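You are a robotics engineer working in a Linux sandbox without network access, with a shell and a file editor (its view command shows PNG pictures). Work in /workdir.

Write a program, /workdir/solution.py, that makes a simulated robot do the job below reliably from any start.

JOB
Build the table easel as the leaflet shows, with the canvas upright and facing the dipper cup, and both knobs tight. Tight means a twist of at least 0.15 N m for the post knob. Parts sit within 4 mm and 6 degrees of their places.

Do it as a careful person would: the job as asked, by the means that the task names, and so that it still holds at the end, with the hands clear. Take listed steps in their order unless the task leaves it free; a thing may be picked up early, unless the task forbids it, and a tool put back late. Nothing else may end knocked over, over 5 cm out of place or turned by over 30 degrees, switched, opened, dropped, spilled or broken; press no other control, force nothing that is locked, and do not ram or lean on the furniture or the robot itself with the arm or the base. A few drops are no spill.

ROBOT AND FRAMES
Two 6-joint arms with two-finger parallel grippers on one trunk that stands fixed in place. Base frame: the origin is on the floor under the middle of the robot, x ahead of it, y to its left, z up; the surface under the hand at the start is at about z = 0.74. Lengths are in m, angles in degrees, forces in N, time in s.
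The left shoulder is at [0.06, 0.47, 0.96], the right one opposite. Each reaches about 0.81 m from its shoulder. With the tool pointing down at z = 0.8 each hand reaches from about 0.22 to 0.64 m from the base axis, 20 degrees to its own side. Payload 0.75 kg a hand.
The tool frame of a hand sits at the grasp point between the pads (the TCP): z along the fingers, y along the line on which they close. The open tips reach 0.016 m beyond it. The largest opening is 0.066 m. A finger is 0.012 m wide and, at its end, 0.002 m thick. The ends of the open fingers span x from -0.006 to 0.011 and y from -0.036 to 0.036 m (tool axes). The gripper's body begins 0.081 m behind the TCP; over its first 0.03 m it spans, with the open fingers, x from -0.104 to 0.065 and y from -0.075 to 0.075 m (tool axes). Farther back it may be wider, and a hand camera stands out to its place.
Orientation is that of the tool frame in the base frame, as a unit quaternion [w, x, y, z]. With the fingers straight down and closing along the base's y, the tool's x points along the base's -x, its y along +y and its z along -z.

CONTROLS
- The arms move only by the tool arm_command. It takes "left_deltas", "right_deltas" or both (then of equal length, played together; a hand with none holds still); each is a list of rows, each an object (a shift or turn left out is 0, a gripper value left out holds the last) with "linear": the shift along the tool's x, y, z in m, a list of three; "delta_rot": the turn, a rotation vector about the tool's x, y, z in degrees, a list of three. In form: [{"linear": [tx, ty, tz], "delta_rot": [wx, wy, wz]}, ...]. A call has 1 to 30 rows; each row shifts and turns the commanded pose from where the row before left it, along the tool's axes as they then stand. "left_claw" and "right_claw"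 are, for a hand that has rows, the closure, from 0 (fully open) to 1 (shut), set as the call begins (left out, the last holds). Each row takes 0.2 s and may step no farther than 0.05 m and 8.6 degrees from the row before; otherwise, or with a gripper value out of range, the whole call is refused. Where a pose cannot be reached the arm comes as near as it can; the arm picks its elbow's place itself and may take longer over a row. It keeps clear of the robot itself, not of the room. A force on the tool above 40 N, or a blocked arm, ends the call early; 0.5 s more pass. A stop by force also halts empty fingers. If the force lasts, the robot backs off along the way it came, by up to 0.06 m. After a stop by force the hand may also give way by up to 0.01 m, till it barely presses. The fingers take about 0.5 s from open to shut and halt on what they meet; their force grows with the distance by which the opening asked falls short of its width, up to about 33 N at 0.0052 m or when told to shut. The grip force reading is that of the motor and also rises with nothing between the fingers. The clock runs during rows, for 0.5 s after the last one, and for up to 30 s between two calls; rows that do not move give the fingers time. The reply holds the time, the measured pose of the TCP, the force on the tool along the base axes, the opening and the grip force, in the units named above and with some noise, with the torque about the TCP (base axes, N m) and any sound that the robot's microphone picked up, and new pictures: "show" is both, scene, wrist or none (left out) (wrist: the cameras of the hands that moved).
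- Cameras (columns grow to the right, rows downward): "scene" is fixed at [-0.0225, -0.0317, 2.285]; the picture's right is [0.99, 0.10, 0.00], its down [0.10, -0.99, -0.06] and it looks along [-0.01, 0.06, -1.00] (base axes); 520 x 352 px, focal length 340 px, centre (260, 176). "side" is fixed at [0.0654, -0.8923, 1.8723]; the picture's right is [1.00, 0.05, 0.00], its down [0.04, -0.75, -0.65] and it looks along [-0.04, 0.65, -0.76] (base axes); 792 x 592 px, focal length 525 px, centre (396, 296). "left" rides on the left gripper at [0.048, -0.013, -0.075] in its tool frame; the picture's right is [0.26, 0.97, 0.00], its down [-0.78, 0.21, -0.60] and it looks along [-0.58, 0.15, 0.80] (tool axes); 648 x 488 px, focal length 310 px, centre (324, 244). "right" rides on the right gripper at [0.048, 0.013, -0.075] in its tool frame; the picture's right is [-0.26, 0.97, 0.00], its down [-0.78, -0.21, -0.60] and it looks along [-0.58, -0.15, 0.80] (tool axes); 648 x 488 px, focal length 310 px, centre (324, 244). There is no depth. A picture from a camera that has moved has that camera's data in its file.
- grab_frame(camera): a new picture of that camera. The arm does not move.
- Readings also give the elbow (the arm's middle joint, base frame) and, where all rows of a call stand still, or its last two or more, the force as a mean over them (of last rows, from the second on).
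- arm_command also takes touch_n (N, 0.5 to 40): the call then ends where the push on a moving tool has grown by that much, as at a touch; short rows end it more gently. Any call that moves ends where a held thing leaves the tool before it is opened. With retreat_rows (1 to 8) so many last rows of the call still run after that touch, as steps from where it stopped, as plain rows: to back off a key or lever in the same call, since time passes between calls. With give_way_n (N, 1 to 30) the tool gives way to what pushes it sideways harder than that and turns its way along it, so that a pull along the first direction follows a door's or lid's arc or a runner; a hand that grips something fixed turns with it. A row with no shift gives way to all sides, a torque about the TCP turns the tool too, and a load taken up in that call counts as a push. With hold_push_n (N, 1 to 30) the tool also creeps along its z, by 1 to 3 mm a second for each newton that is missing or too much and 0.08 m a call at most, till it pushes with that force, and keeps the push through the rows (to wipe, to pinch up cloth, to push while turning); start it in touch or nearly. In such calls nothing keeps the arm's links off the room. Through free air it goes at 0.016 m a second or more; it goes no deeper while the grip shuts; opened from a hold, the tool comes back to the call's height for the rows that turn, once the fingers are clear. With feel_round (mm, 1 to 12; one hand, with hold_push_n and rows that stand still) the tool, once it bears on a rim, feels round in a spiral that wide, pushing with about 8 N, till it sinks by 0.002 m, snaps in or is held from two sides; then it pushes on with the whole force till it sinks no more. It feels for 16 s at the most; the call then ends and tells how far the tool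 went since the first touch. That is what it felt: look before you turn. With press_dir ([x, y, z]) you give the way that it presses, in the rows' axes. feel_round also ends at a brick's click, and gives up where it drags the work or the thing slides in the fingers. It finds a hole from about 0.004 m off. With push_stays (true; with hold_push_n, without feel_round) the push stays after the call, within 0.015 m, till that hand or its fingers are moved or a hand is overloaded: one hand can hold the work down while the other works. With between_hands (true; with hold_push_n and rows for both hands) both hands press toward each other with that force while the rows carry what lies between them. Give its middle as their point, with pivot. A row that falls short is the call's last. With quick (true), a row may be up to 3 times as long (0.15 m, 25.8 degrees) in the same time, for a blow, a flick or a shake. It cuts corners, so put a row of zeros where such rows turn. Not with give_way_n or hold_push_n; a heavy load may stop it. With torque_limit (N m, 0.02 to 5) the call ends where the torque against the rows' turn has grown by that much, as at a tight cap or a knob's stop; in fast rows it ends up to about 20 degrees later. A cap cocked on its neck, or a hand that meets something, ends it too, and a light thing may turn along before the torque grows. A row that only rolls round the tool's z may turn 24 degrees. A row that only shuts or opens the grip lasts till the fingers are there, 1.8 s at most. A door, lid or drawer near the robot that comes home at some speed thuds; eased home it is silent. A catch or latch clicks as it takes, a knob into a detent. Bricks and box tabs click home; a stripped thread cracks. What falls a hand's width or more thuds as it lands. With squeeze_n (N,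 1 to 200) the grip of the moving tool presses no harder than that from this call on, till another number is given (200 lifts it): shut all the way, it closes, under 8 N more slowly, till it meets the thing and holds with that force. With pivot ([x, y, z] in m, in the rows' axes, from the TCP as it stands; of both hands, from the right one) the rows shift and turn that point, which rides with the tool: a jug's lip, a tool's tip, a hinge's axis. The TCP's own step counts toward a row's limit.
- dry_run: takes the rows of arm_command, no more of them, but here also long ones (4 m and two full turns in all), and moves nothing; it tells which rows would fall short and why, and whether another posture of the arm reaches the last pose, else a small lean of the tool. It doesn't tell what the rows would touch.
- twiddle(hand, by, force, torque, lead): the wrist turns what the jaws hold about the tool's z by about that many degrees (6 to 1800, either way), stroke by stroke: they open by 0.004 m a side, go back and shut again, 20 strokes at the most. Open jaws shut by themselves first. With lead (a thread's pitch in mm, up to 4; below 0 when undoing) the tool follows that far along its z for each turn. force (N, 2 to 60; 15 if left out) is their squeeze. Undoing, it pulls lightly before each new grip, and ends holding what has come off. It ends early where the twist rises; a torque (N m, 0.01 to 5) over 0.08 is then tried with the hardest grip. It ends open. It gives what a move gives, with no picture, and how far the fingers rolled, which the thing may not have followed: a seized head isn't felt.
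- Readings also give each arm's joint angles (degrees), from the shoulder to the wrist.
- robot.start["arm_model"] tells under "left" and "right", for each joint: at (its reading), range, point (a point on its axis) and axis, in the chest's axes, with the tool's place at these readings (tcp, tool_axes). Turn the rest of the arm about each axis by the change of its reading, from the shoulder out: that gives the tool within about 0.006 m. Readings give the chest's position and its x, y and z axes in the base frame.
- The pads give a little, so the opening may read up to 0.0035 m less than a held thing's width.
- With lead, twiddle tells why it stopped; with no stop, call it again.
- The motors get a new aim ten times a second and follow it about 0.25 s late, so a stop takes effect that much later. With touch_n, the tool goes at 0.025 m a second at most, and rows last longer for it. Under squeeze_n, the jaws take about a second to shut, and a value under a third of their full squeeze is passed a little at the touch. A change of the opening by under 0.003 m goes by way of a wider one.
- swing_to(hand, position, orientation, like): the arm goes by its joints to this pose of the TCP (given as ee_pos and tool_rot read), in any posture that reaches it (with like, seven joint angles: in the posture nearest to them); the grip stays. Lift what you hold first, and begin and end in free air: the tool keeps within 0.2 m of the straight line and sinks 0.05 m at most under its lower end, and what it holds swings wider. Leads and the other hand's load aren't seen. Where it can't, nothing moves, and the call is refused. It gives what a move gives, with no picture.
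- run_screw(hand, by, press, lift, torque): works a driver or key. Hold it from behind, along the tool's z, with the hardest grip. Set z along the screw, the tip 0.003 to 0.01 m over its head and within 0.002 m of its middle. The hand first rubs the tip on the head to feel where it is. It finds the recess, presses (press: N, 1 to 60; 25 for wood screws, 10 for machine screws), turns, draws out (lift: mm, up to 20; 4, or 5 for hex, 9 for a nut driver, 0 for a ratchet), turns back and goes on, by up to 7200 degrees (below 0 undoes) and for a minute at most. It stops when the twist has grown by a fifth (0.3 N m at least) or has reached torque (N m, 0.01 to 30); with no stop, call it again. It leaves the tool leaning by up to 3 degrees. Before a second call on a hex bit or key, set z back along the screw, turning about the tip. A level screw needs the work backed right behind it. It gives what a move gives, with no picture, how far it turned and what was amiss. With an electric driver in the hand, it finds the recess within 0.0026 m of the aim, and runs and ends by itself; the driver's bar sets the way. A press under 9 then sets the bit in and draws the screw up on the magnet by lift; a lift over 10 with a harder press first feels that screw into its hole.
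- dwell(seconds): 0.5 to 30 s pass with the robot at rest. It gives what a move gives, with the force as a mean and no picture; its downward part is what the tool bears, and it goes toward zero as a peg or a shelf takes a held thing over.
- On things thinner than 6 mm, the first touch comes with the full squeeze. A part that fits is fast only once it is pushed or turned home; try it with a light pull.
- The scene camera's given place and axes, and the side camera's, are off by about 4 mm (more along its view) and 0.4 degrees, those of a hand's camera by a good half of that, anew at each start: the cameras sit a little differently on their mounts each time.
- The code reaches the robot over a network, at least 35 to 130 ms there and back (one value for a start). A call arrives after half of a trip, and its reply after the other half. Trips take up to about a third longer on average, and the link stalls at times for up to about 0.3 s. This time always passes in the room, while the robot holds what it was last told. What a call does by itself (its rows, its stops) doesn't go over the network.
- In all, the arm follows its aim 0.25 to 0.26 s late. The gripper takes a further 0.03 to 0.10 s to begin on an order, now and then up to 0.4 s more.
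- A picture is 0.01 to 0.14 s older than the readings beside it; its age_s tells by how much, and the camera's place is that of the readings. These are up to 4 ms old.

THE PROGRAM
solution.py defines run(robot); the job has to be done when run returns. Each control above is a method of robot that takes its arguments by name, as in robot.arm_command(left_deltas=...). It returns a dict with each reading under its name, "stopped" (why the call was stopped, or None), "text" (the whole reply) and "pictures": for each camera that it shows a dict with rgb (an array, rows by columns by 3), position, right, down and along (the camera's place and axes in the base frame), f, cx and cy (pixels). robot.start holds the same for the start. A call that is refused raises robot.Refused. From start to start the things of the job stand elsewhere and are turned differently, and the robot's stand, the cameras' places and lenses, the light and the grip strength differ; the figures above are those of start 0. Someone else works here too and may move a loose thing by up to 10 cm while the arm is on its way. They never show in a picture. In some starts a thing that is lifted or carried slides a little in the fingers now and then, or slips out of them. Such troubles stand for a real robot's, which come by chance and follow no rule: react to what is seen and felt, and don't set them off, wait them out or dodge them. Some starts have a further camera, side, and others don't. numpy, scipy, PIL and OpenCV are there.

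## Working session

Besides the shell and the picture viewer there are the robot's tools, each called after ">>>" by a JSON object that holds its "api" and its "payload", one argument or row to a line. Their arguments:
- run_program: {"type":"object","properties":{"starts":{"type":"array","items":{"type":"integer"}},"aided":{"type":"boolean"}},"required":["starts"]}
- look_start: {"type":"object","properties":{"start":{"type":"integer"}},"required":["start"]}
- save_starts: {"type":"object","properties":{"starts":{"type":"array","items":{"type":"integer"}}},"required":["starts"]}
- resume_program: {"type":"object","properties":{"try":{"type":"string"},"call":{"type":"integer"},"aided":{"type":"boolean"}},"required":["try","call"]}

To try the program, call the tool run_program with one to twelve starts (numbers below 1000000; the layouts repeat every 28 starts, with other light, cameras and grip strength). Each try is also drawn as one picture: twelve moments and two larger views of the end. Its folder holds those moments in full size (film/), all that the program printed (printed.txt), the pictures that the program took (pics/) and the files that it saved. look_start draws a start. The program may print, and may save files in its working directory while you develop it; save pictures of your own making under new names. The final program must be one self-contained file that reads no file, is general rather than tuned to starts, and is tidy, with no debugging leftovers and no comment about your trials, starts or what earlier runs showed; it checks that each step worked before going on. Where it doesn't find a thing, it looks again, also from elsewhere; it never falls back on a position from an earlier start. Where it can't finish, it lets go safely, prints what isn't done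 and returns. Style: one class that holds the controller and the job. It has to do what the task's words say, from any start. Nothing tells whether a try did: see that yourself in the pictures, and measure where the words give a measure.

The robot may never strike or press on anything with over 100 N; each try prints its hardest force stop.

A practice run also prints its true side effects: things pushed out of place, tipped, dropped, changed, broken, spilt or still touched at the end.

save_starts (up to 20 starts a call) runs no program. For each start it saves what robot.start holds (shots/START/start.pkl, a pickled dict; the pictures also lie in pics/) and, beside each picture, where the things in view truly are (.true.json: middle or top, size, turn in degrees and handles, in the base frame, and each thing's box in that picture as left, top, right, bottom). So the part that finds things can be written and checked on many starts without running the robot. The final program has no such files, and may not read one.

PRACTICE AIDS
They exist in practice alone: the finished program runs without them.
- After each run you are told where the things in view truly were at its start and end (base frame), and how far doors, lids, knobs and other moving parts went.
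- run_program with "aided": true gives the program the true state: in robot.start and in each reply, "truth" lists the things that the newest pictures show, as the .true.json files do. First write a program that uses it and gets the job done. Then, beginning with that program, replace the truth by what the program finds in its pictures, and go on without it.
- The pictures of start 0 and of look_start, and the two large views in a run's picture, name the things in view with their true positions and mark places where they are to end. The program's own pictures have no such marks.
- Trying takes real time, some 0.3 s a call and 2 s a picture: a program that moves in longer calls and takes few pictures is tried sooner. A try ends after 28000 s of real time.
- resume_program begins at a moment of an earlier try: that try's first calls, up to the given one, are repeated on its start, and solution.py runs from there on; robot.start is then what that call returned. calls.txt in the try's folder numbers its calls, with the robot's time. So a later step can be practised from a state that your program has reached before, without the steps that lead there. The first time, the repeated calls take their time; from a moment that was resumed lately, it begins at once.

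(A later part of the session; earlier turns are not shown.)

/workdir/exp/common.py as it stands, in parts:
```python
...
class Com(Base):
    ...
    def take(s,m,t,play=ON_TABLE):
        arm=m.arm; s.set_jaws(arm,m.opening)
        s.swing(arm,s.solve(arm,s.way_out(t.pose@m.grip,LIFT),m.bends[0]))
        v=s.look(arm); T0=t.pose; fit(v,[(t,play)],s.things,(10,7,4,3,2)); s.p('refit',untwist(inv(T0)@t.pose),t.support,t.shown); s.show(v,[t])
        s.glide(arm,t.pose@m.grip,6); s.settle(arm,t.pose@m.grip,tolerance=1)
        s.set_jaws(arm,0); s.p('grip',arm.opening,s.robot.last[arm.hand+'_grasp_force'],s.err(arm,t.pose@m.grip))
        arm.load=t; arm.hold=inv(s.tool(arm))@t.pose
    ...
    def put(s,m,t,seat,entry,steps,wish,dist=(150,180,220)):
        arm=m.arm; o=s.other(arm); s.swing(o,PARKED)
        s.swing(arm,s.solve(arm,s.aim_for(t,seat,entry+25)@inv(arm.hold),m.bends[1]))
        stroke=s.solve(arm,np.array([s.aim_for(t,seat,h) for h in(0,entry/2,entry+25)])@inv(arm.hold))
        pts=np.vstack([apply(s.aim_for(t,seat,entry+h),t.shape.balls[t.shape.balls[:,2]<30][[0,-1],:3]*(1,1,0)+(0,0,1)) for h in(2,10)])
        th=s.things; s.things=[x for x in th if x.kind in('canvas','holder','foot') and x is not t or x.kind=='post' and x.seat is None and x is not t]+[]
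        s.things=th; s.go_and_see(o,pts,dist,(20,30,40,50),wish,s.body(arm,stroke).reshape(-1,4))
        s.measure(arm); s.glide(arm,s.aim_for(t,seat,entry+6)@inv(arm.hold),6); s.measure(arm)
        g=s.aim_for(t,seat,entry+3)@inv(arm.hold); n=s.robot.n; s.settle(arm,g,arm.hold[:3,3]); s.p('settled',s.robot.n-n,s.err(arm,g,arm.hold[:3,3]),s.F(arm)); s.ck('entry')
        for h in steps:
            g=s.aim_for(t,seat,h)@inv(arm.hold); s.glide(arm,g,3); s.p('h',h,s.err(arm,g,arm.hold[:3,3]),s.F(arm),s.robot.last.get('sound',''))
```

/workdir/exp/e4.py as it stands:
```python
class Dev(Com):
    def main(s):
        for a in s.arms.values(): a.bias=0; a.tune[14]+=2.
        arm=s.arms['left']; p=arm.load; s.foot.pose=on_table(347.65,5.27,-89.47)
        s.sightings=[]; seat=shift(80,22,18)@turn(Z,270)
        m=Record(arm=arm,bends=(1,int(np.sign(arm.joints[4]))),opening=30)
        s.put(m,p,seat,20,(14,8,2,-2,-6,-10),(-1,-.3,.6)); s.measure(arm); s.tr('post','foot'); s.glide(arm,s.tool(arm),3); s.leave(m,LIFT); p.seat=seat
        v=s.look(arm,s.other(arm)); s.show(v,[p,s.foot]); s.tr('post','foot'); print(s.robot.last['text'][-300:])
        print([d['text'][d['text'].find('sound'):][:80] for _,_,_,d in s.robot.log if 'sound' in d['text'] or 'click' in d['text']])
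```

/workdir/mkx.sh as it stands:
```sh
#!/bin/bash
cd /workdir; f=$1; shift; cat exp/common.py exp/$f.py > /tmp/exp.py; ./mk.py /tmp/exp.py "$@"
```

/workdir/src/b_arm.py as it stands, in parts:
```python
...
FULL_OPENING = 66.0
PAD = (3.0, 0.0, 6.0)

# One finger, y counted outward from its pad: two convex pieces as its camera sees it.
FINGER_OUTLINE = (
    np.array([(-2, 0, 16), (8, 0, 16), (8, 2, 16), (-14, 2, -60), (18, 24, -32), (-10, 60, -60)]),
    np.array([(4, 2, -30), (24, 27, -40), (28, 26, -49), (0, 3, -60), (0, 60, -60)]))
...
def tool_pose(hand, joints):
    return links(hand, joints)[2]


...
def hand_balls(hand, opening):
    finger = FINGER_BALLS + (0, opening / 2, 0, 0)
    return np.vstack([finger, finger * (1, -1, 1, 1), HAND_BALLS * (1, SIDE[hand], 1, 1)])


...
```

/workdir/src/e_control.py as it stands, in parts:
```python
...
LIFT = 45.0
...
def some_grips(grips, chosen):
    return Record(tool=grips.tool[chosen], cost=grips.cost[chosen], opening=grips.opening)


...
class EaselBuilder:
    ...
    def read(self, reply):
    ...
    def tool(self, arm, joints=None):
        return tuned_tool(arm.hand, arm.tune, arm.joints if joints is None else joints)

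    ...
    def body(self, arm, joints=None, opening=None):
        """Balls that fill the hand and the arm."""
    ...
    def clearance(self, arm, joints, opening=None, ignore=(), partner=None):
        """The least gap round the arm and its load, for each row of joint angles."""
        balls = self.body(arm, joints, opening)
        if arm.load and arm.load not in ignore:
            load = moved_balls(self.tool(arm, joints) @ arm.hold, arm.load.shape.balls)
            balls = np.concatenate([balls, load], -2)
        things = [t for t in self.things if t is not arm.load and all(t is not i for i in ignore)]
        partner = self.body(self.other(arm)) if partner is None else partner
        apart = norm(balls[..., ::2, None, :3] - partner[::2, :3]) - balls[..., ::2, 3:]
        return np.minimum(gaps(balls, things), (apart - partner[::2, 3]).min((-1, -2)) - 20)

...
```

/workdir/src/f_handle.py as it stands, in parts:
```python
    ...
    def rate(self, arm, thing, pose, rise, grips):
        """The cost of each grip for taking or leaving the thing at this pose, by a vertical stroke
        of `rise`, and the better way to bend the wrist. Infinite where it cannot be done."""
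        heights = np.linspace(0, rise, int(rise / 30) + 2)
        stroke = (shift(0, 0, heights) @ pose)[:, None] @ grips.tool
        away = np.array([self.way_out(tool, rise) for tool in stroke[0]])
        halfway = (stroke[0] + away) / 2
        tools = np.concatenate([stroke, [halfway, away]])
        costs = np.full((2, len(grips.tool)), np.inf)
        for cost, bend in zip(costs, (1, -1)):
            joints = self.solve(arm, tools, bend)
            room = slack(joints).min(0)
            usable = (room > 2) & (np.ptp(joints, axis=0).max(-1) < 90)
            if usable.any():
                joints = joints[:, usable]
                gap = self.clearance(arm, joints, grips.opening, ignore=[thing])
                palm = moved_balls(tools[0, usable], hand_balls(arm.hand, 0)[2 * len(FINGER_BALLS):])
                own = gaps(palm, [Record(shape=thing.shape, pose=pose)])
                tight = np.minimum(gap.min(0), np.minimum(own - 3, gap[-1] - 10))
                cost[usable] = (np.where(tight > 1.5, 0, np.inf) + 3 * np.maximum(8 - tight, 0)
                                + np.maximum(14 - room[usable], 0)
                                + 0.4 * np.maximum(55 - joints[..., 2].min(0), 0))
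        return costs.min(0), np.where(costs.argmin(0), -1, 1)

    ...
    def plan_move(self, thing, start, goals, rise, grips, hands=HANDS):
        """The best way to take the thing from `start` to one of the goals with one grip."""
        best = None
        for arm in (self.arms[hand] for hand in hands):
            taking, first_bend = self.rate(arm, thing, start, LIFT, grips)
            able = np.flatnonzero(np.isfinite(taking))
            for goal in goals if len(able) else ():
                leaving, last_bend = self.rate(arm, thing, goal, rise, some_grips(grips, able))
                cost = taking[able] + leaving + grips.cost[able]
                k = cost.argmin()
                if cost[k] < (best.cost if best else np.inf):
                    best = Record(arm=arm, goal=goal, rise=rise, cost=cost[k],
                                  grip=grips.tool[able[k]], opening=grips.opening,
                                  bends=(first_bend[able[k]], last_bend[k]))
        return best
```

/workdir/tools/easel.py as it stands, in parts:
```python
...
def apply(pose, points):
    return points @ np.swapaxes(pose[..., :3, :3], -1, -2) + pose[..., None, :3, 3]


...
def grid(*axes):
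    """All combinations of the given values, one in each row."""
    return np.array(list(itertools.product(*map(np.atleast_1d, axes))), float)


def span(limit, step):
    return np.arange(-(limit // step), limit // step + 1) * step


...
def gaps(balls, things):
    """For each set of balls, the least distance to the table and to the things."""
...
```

View /workdir/start0/pics/000_side.png

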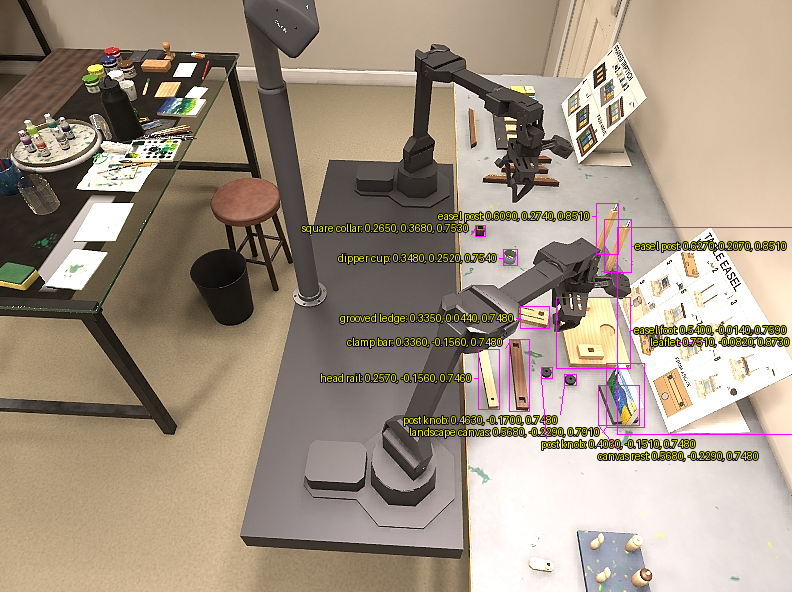

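View /workdir/view/lay.png

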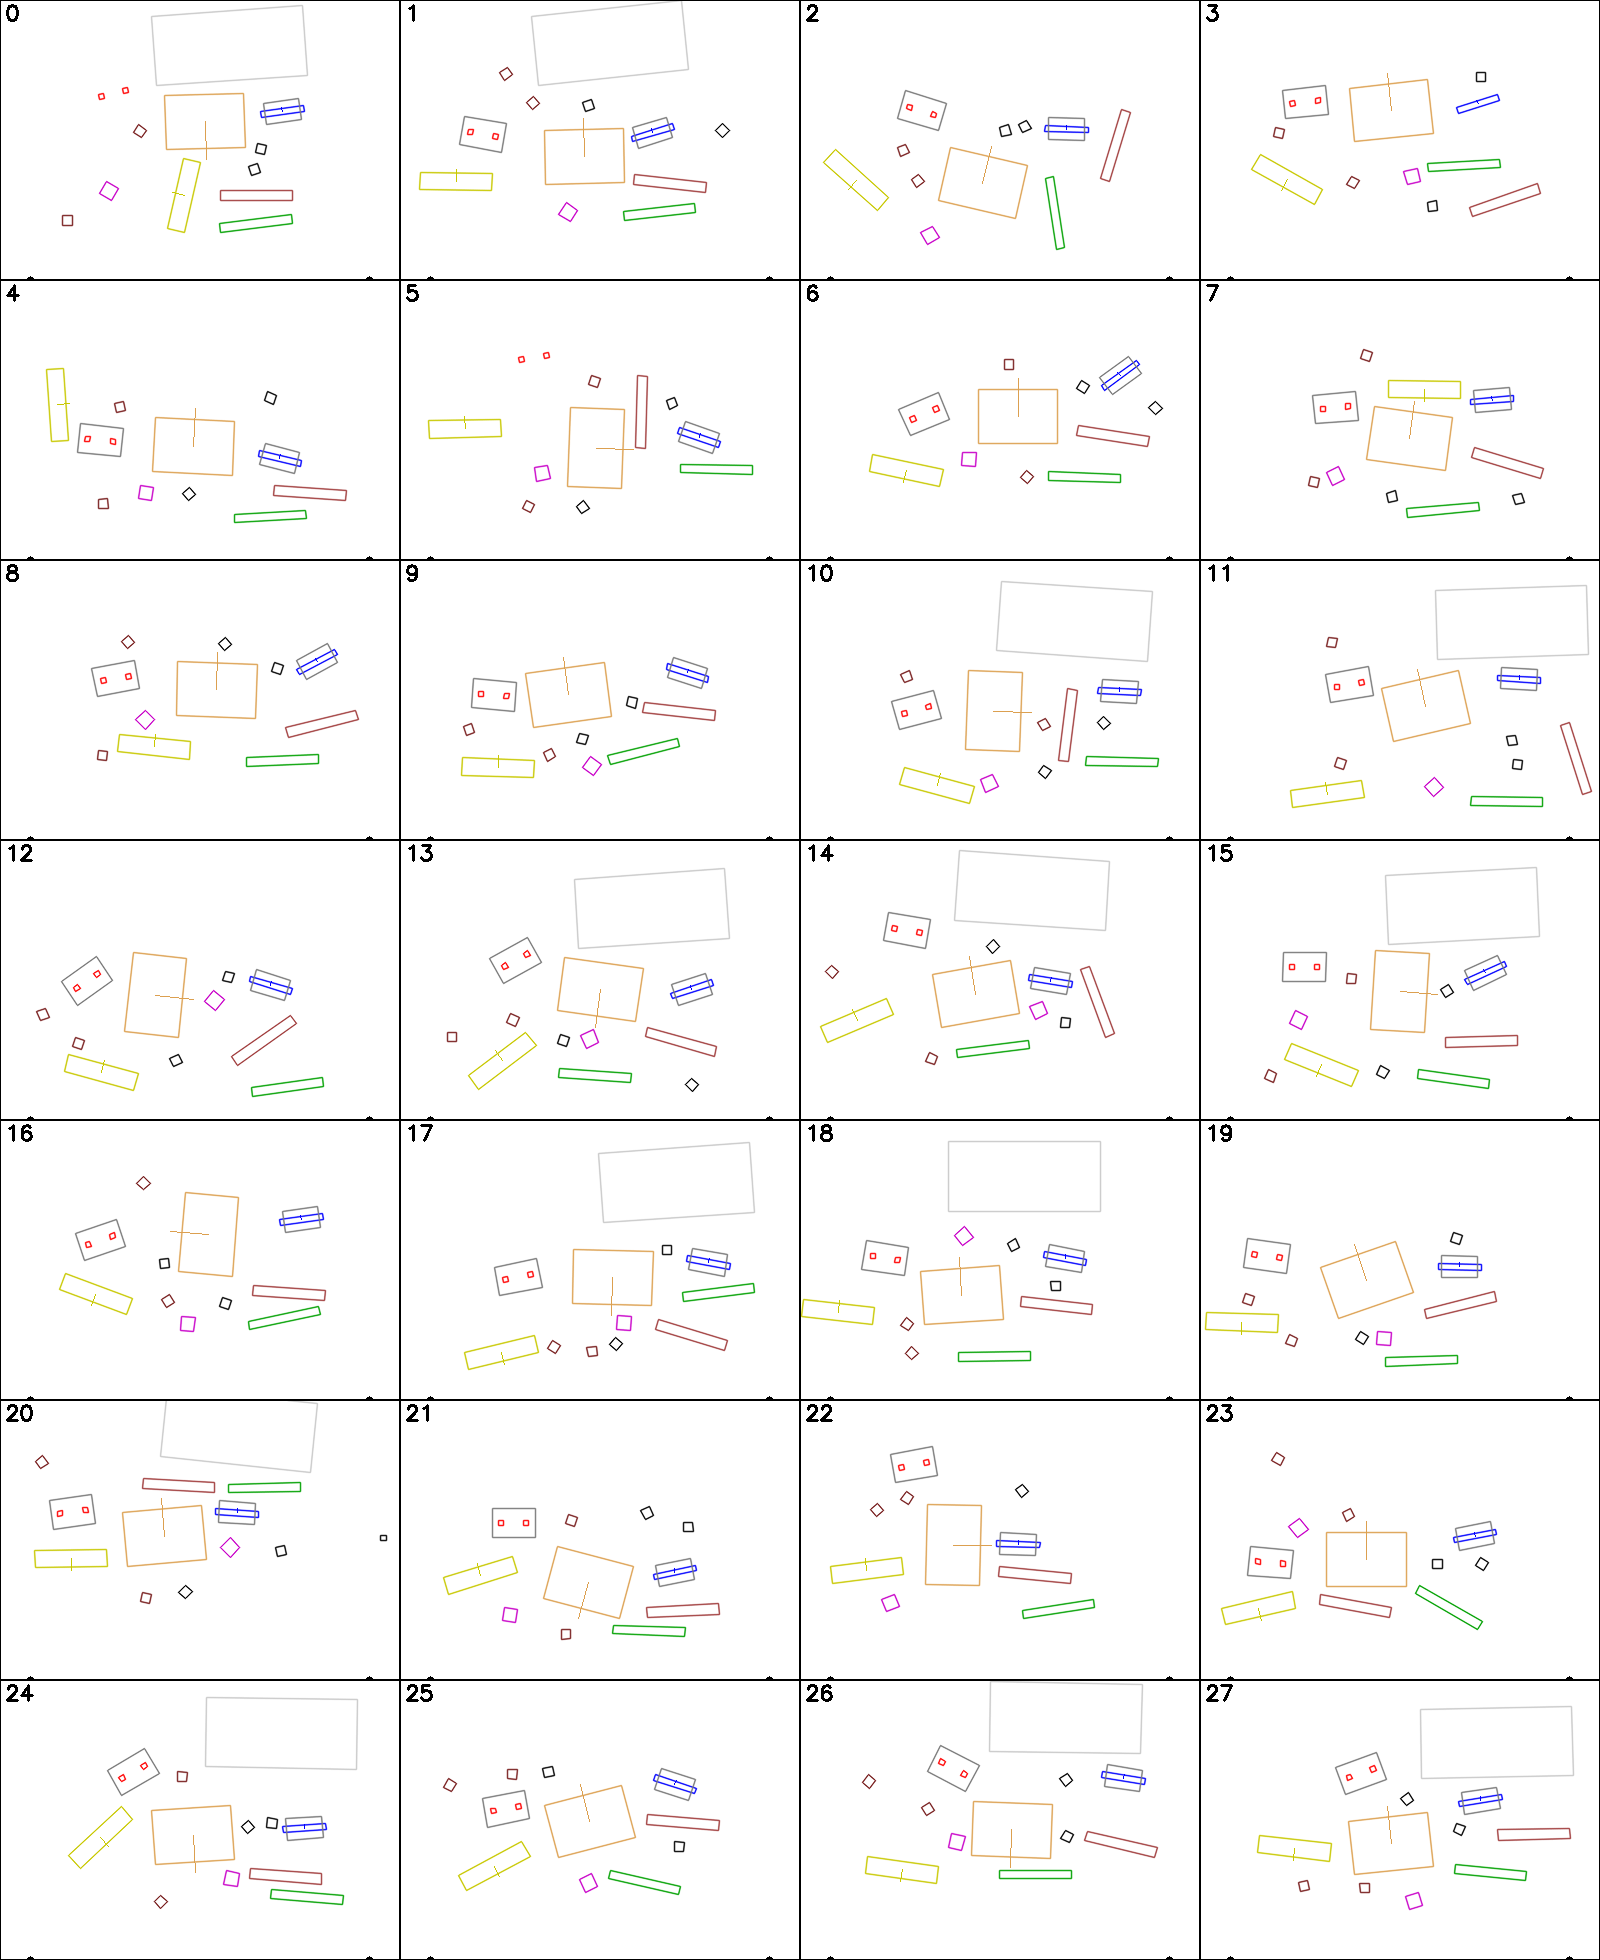

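```bash
cd /workdir && python3 - <<'E'
import re
p='src/b_arm.py'; s=open(p).read()
s+='''

def stand_gap(hand, joints, opening):
    """How far the hand stays out of the zones that the robot keeps clear round its own stand."""
    side = opening / 2
    corners = np.vstack([
        grid((-6, 11), (-side - 3, side + 3), 16, 0), grid((-20, 26), (-side - 25, side + 25), -45, 0),
        grid((-20, 20), span(75, 75), -81, 0), hand_balls(hand, opening)[-21:]])
    points = apply(tool_pose(hand, joints), corners[:, :3])[..., None, :]
    beyond = np.maximum(STAND_ZONES[:, 0::2] - points, points - STAND_ZONES[:, 1::2])
    return (beyond.max(-1).min(-1) - corners[:, 3]).min(-1)
'''
s=s.replace('''PAD = (3.0, 0.0, 6.0)
''','''PAD = (3.0, 0.0, 6.0)
STAND_ZONES = np.array([(-400, 180, -800, 800, 0, 845), (-400, 185, 350, 590, 0, 865),
                        (-400, 185, -590, -350, 0, 865), (-400, 145, 385, 555, 0, 1010),
                        (-400, 145, -555, -385, 0, 1010), (-400, 20, -80, 80, 0, 2000)])
''')
open(p,'w').write(s)
p='src/e_control.py'; s=open(p).read()
s=s.replace('''        balls = self.body(arm, joints, opening)
        if arm.load and''','''        opening = arm.opening if opening is None else opening
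        balls = self.body(arm, joints, opening)
        if arm.load and''')
s=s.replace('''        return np.minimum(gaps(balls, things), (apart - partner[::2, 3]).min((-1, -2)) - 20)''','''        return np.min([gaps(balls, things), (apart - partner[::2, 3]).min((-1, -2)) - 20,
                       stand_gap(arm.hand, joints, opening)], axis=0)''')
open(p,'w').write(s)
p='src/f_handle.py'; s=open(p).read()
s=s.replace('''        return costs.min(0), np.where(costs.argmin(0), -1, 1)''','''        return costs''')
s=s.replace('''            taking, first_bend = self.rate(arm, thing, start, LIFT, grips)
            able = np.flatnonzero(np.isfinite(taking))''','''            taking = self.rate(arm, thing, start, LIFT, grips)
            able = np.flatnonzero(np.isfinite(taking).any(0))''')
s=s.replace('''                leaving, last_bend = self.rate(arm, thing, goal, rise, some_grips(grips, able))
                cost = taking[able] + leaving + grips.cost[able]
                k = cost.argmin()
                if cost[k] < (best.cost if best else np.inf):
                    best = Record(arm=arm, goal=goal, rise=rise, cost=cost[k],
                                  grip=grips.tool[able[k]], opening=grips.opening,
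                                  bends=(first_bend[able[k]], last_bend[k]))''','''                leaving = self.rate(arm, thing, goal, rise, some_grips(grips, able))
                cost = taking[:, able] + leaving + grips.cost[able]
                up, k = np.unravel_index(cost.argmin(), cost.shape)
                if cost[up, k] < (best.cost if best else np.inf):
                    best = Record(arm=arm, goal=goal, rise=rise, cost=cost[up, k], bend=1 - 2 * up,
                                  grip=grips.tool[able[k]], opening=grips.opening)''')
open(p,'w').write(s)
p='exp/common.py'; s=open(p).read()
s=s.replace('m.bends[0]','m.bend').replace('m.bends[1]','m.bend')
open(p,'w').write(s)
p='exp/e4.py'; s=open(p).read()
s=s.replace("bends=(1,int(np.sign(arm.joints[4])))","bend=int(np.sign(arm.joints[4]))")
open(p,'w').write(s)
E
./mkx.sh e4 015 108 && cat runs/015_start2/printed.txt | head -30; cat exp/e2.py
```

```text
0 1 [ 77.54  60.91  51.55 -70.76  72.36 107.26]
0 -1 [ 77.54  60.91  51.55 109.24 -69.82 -72.74]
270 1 [  50.36   43.13   87.82  104.67   37.07 -125.74]
270 -1 [ 50.36  43.13  87.82 -75.33 -34.53  54.26]
[108 171s] CK hover
A
(-0.4 -0.6| 0.1) (-1.0  0.6| 0.5) ( 0.0  0.2|-0.3) ( 0.1 -0.0|-0.0)
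(-1.3  0.5|-0.5) ( 0.4 -1.0| 0.1) (-0.2 -0.2|-0.3) (-0.1  0.3| 0.0)
(-1.0 -0.2| 0.0) ( 0.3 -0.5| 0.5) (-0.5 -0.1|-0.0) ( 0.4 -0.0|-0.5)
(-0.7  0.0| 0.5) (-0.7 -1.1| 0.4) ( 0.0 -0.0|-0.3) ( 0.0 -0.1| 0.6)
( 0.0  0.2| 0.8) (-0.5 -1.6|-0.5) (-0.2 -1.0| 1.0) (-1.1  0.6|-0.6)
B
(-0.6 -0.3| 0.3) (-1.6  0.0|-0.2) ( 1.8  0.9|-1.3) (-0.1  0.1| 0.5) (-1.1 -1.4| 0.1) (-0.2  0.3|-1.3)
( 0.6  0.3|-0.2) ( 0.6 -0.2| 0.4) (-0.7  0.1| 0.1) (-1.0  0.6|-1.7) ( 0.2 -1.2| 1.5) (-0.9  0.6|-0.6)
(-1.1  0.8|-1.9) (-0.2 -0.4| 1.0) (-0.2 -0.7| 0.4) ( 0.1 -0.7| 0.9) (-1.3  0.2|-0.4) ( 0.4 -0.7| 1.1)
( 0.6 -0.1| 0.3) ( 0.7 -0.7| 1.3) (-1.0 -0.6| 0.2) (-1.1  0.2|-0.9) ( 0.3 -0.7| 0.9) (-2.2  0.7|-0.9)
(-1.2 -0.5| 1.0) (-1.2  0.2|-1.2) ( 0.1 -0.6| 0.5) (-0.0 -0.6| 0.8) (-0.5  0.6|-0.4) (-0.1  0.4|-0.1)
C
(-0.8 -0.5| 0.3) (-0.7  0.4|-0.5) ( 1.3  0.1| 0.1) (-0.6  0.2| 0.4) ( 0.9  0.4|-0.2) ( 0.1 -0.3| 0.6)
(-1.4 -0.5| 0.3) (-0.8  0.6|-0.9) ( 0.5 -1.1| 1.1) (-1.0 -0.3|-0.0) ( 1.2  1.0| 0.6) ( 1.6 -0.1| 0.6)
(-0.4  0.2| 0.1) (-1.6 -0.2| 0.2) (-0.4  0.0|-0.3) ( 2.2  1.2|-1.6) (-1.1  0.3|-0.5) ( 1.0 -0.6| 1.2)
(-0.5 -0.6| 0.1) (-0.6  0.4|-1.6) ( 0.5  0.0|-0.8) ( 0.2  0.0| 0.4) ( 0.2 -0.7| 1.5) (-0.3  0.4|-0.0)
(-0.9 -0.7|-0.5) (-0.6 -0.8|-0.7) (-0.1 -0.4| 0.8) ( 0.1  0.4| 0.4) ( 0.5  0.8|-0.7) ( 0.2  0.7|-1.1)
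[203 270s] CK end
real 130 s cpu 2
class Dev(Com):
    def main(s):
        for t in s.things:
            if t.kind!='foot': t.pose=shift(5,2,0)@t.pose
        m=s.plan_move(s.foot,s.foot.pose,[SITE],LIFT,GR['foot']); arm=m.arm; s.p(arm.hand,m.cost,m.grip[:3,3])
        s.take(m,s.foot); g=SITE@inv(arm.hold); s.glide(arm,g,4); s.settle(arm,g,1.5,1); s.leave(m,LIFT)
        v=s.look(arm); T0=s.foot.pose; fit(v,[(s.foot,ON_TABLE)],s.things,(10,7,4,3,2)); s.p('foot',untwist(T0),untwist(s.foot.pose),s.foot.support); s.tr('foot')
        s.swing(arm,PARKED); s.ck('foot placed')
        p=s.get('post')[1]
        m=s.plan_move(p,p.pose,[s.foot.pose@shift(80,22,18)@turn(Z,a) for a in(0,90,180,270)],LIFT,GR['post']); arm=m.arm; s.p(arm.hand,m.cost,m.grip[:3,3])
        s.take(m,p,np.array([3,3,.5,1,1,3])); s.glide(arm,shift(0,0,LIFT)@s.tool(arm),4); v=s.look(arm); s.show(v,[p]); s.tr('post','holder')
        s.swing(arm,s.solve(arm,shift(0,0,45)@m.goal@inv(arm.hold),m.bends[1]))
        o=s.other(arm); s.go_and_see(o,apply(m.goal,np.array([[0,0,20.],[0,0,45]])),(130,160),(20,30,40),(0,-1,.5))
        v=s.look(arm,o); s.show(v,[p,s.foot]); s.m=m
```

>>> {"api": "resume_program", "payload": {
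  "try": "015_start2",
  "call": 108,
  "aided": true
}}

```text
start 2: the program ran to its end; ended at 208 s after 28 calls; force stops 0; side effects: none; picture: runs/021_start2/film.png
truly, at the start (base frame, m): easel foot middle [0.369, 0.048, 0.759], turned -103.0 degrees; easel post middle [0.58, 0.251, 0.851], turned -107.0 degrees; square collar middle [0.46, 0.269, 0.753], turned -157.0 degrees; easel post middle [0.559, 0.184, 0.851], turned -107.0 degrees; square collar middle [0.376, 0.229, 0.753], turned -143.0 degrees; grooved ledge middle [0.377, 0.399, 0.748], turned 48.0 degrees; landscape canvas middle [0.519, -0.185, 0.791], turned -92.0 degrees; clamp bar middle [0.473, -0.321, 0.748], turned 163.0 degrees; head rail middle [0.286, -0.153, 0.746], turned -171.0 degrees; dipper cup middle [0.224, 0.194, 0.754], turned 30.0 degrees; post knob middle [0.526, -0.069, 0.748], turned 117.0 degrees; post knob middle [0.515, -0.015, 0.748], turned -76.0 degrees; post holder middle [0.57, 0.217, 0.753], turned -107.0 degrees; canvas rest middle [0.519, -0.185, 0.748], turned -92.0 degrees
truly, at the end (base frame, m): easel foot middle [0.342, 0.002, 0.759], turned -89.0 degrees; easel post middle [0.58, 0.251, 0.851], turned -108.0 degrees; square collar middle [0.46, 0.269, 0.753], turned -157.0 degrees; easel post middle [0.365, -0.078, 0.855], turned -179.0 degrees; square collar middle [0.376, 0.229, 0.753], turned -143.0 degrees; grooved ledge middle [0.377, 0.399, 0.748], turned 48.0 degrees; landscape canvas middle [0.519, -0.185, 0.791], turned -92.0 degrees; clamp bar middle [0.473, -0.321, 0.748], turned 163.0 degrees; head rail middle [0.286, -0.153, 0.746], turned -171.0 degrees; dipper cup middle [0.224, 0.194, 0.754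], turned 30.0 degrees; post knob middle [0.526, -0.069, 0.748], turned 117.0 degrees; post knob middle [0.515, -0.015, 0.748], turned -76.0 degrees; canvas rest middle [0.519, -0.185, 0.748], turned -92.0 degrees; post holder middle [0.569, 0.218, 0.753], turned -108.0 degrees; leaflet middle [0.704, -0.105, 0.873], turned -87.0 degrees
[116 181s]     foot [ 0.61 -0.88  0.77  0.07 -0.09  0.49] sup 0.65 197 sd [0.47 0.48 0.34 0.15 0.13 0.16]
[116 181s]     post [ 0.51 -0.69  0.27  0.6  -0.01 -0.7 ] sup 0.87 152 sd [0.4  0.44 0.36 0.12 0.12 0.47]
[118 183s]     foot [ 0.12 -0.25  0.46  0.05 -0.11 -0.06] sup 0.70 210 sd [0.43 0.42 0.32 0.15 0.12 0.14]
[118 183s]     post [ 0.05  0.16  0.22  0.02  0.01 -0.17] sup 0.81 170 sd [0.33 0.44 0.31 0.12 0.12 0.47]
[125 192s] settled 7 [ 0.32  0.1   0.07 -0.09 -0.32  0.06] [-2.1, 2.9, 1.1]
[125 192s] CK entry
[126 194s] h 14 [ 1.46 -0.12  3.56 -0.52 -0.12  0.42] [-3.8, 5.1, 6.3] 
[127 195s] h 8 [ 2.33 -2.96  8.8  -0.93 -0.57  0.04] [-3.5, 5.1, 8.4] 
[128 197s] h 2 [ 1.79 -2.67  5.95 -0.8  -0.33  0.28] [-3.1, 4.9, 6.0] 
[129 198s] h -2 [ 1.79 -2.89  9.05 -0.84 -0.47  0.08] [-2.9, 3.7, 7.3] 
[130 200s] h -6 [ 2.15 -4.7  11.86 -1.62 -0.31  0.08] [-4.9, 8.4, 11.5] 
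[131 202s] h -10 [ 2.36 -5.44 14.86 -1.69 -0.24  0.03] [-6.2, 11.0, 14.1] 
[132 202s]     foot [-0.21  0.62 -0.4  -0.05  0.08  0.26] sup 0.63 232 sd [0.38 0.39 0.29 0.12 0.12 0.14]
[132 202s]     post [ 0.24 -2.48  0.15 -1.12  0.68 -0.19] sup 0.24 146 sd [0.36 0.58 1.87 0.23 0.14 0.85]
    truth easel foot [0.341, 0.002, 0.759] -89.0 0 [0.74, 0.778] 
    truth easel post [0.58, 0.251, 0.851] -108.0 0 [0.746, 0.956] 
    truth easel post [0.367, -0.088, 0.869] -179.0 6 [0.764, 0.974] 
    truth easel foot [0.342, 0.002, 0.759] -89.0 0 [0.74, 0.778] 
    truth easel post [0.58, 0.251, 0.851] -108.0 0 [0.746, 0.956] 
    truth easel post [0.365, -0.078, 0.855] -179.0 0 [0.75, 0.96] 
, 0.0, 120.8, -62.3, 41.2, 92.3]
right_elbow: [0.0934, -0.3345, 1.2318]
left joints allow a turn about the tool's z of: [210.0, -130.0]
right joints allow a turn about the tool's z of: [80.0, -260.0]
chest position: [-0.0, -0.0, 0.9599]
chest axes: [[1.0, 0.0, 0.0], [0.0, 1.0, 0.0], [0.0, 0.0, 1.0]]
[]
[136 208s] CK end
real 54 s cpu 3
```

```bash
cd /workdir && ls runs/021_start2 && python3 -c "
import cv2,numpy as np,glob
fs=sorted(glob.glob('runs/021_start2/dbg_*.jpg')); print(fs)
cv2.imwrite('view/a.png',np.vstack([cv2.imread(f) for f in (fs[1],fs[-1])]))"
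```

```text
calls.txt
ck_125.pkl
ck_136.pkl
dbg_116.jpg
dbg_118.jpg
dbg_132.jpg
dbg_136.jpg
film
film.png
pics
printed.txt
solution.py
trace.pkl
['runs/021_start2/dbg_116.jpg', 'runs/021_start2/dbg_118.jpg', 'runs/021_start2/dbg_132.jpg', 'runs/021_start2/dbg_136.jpg']
```

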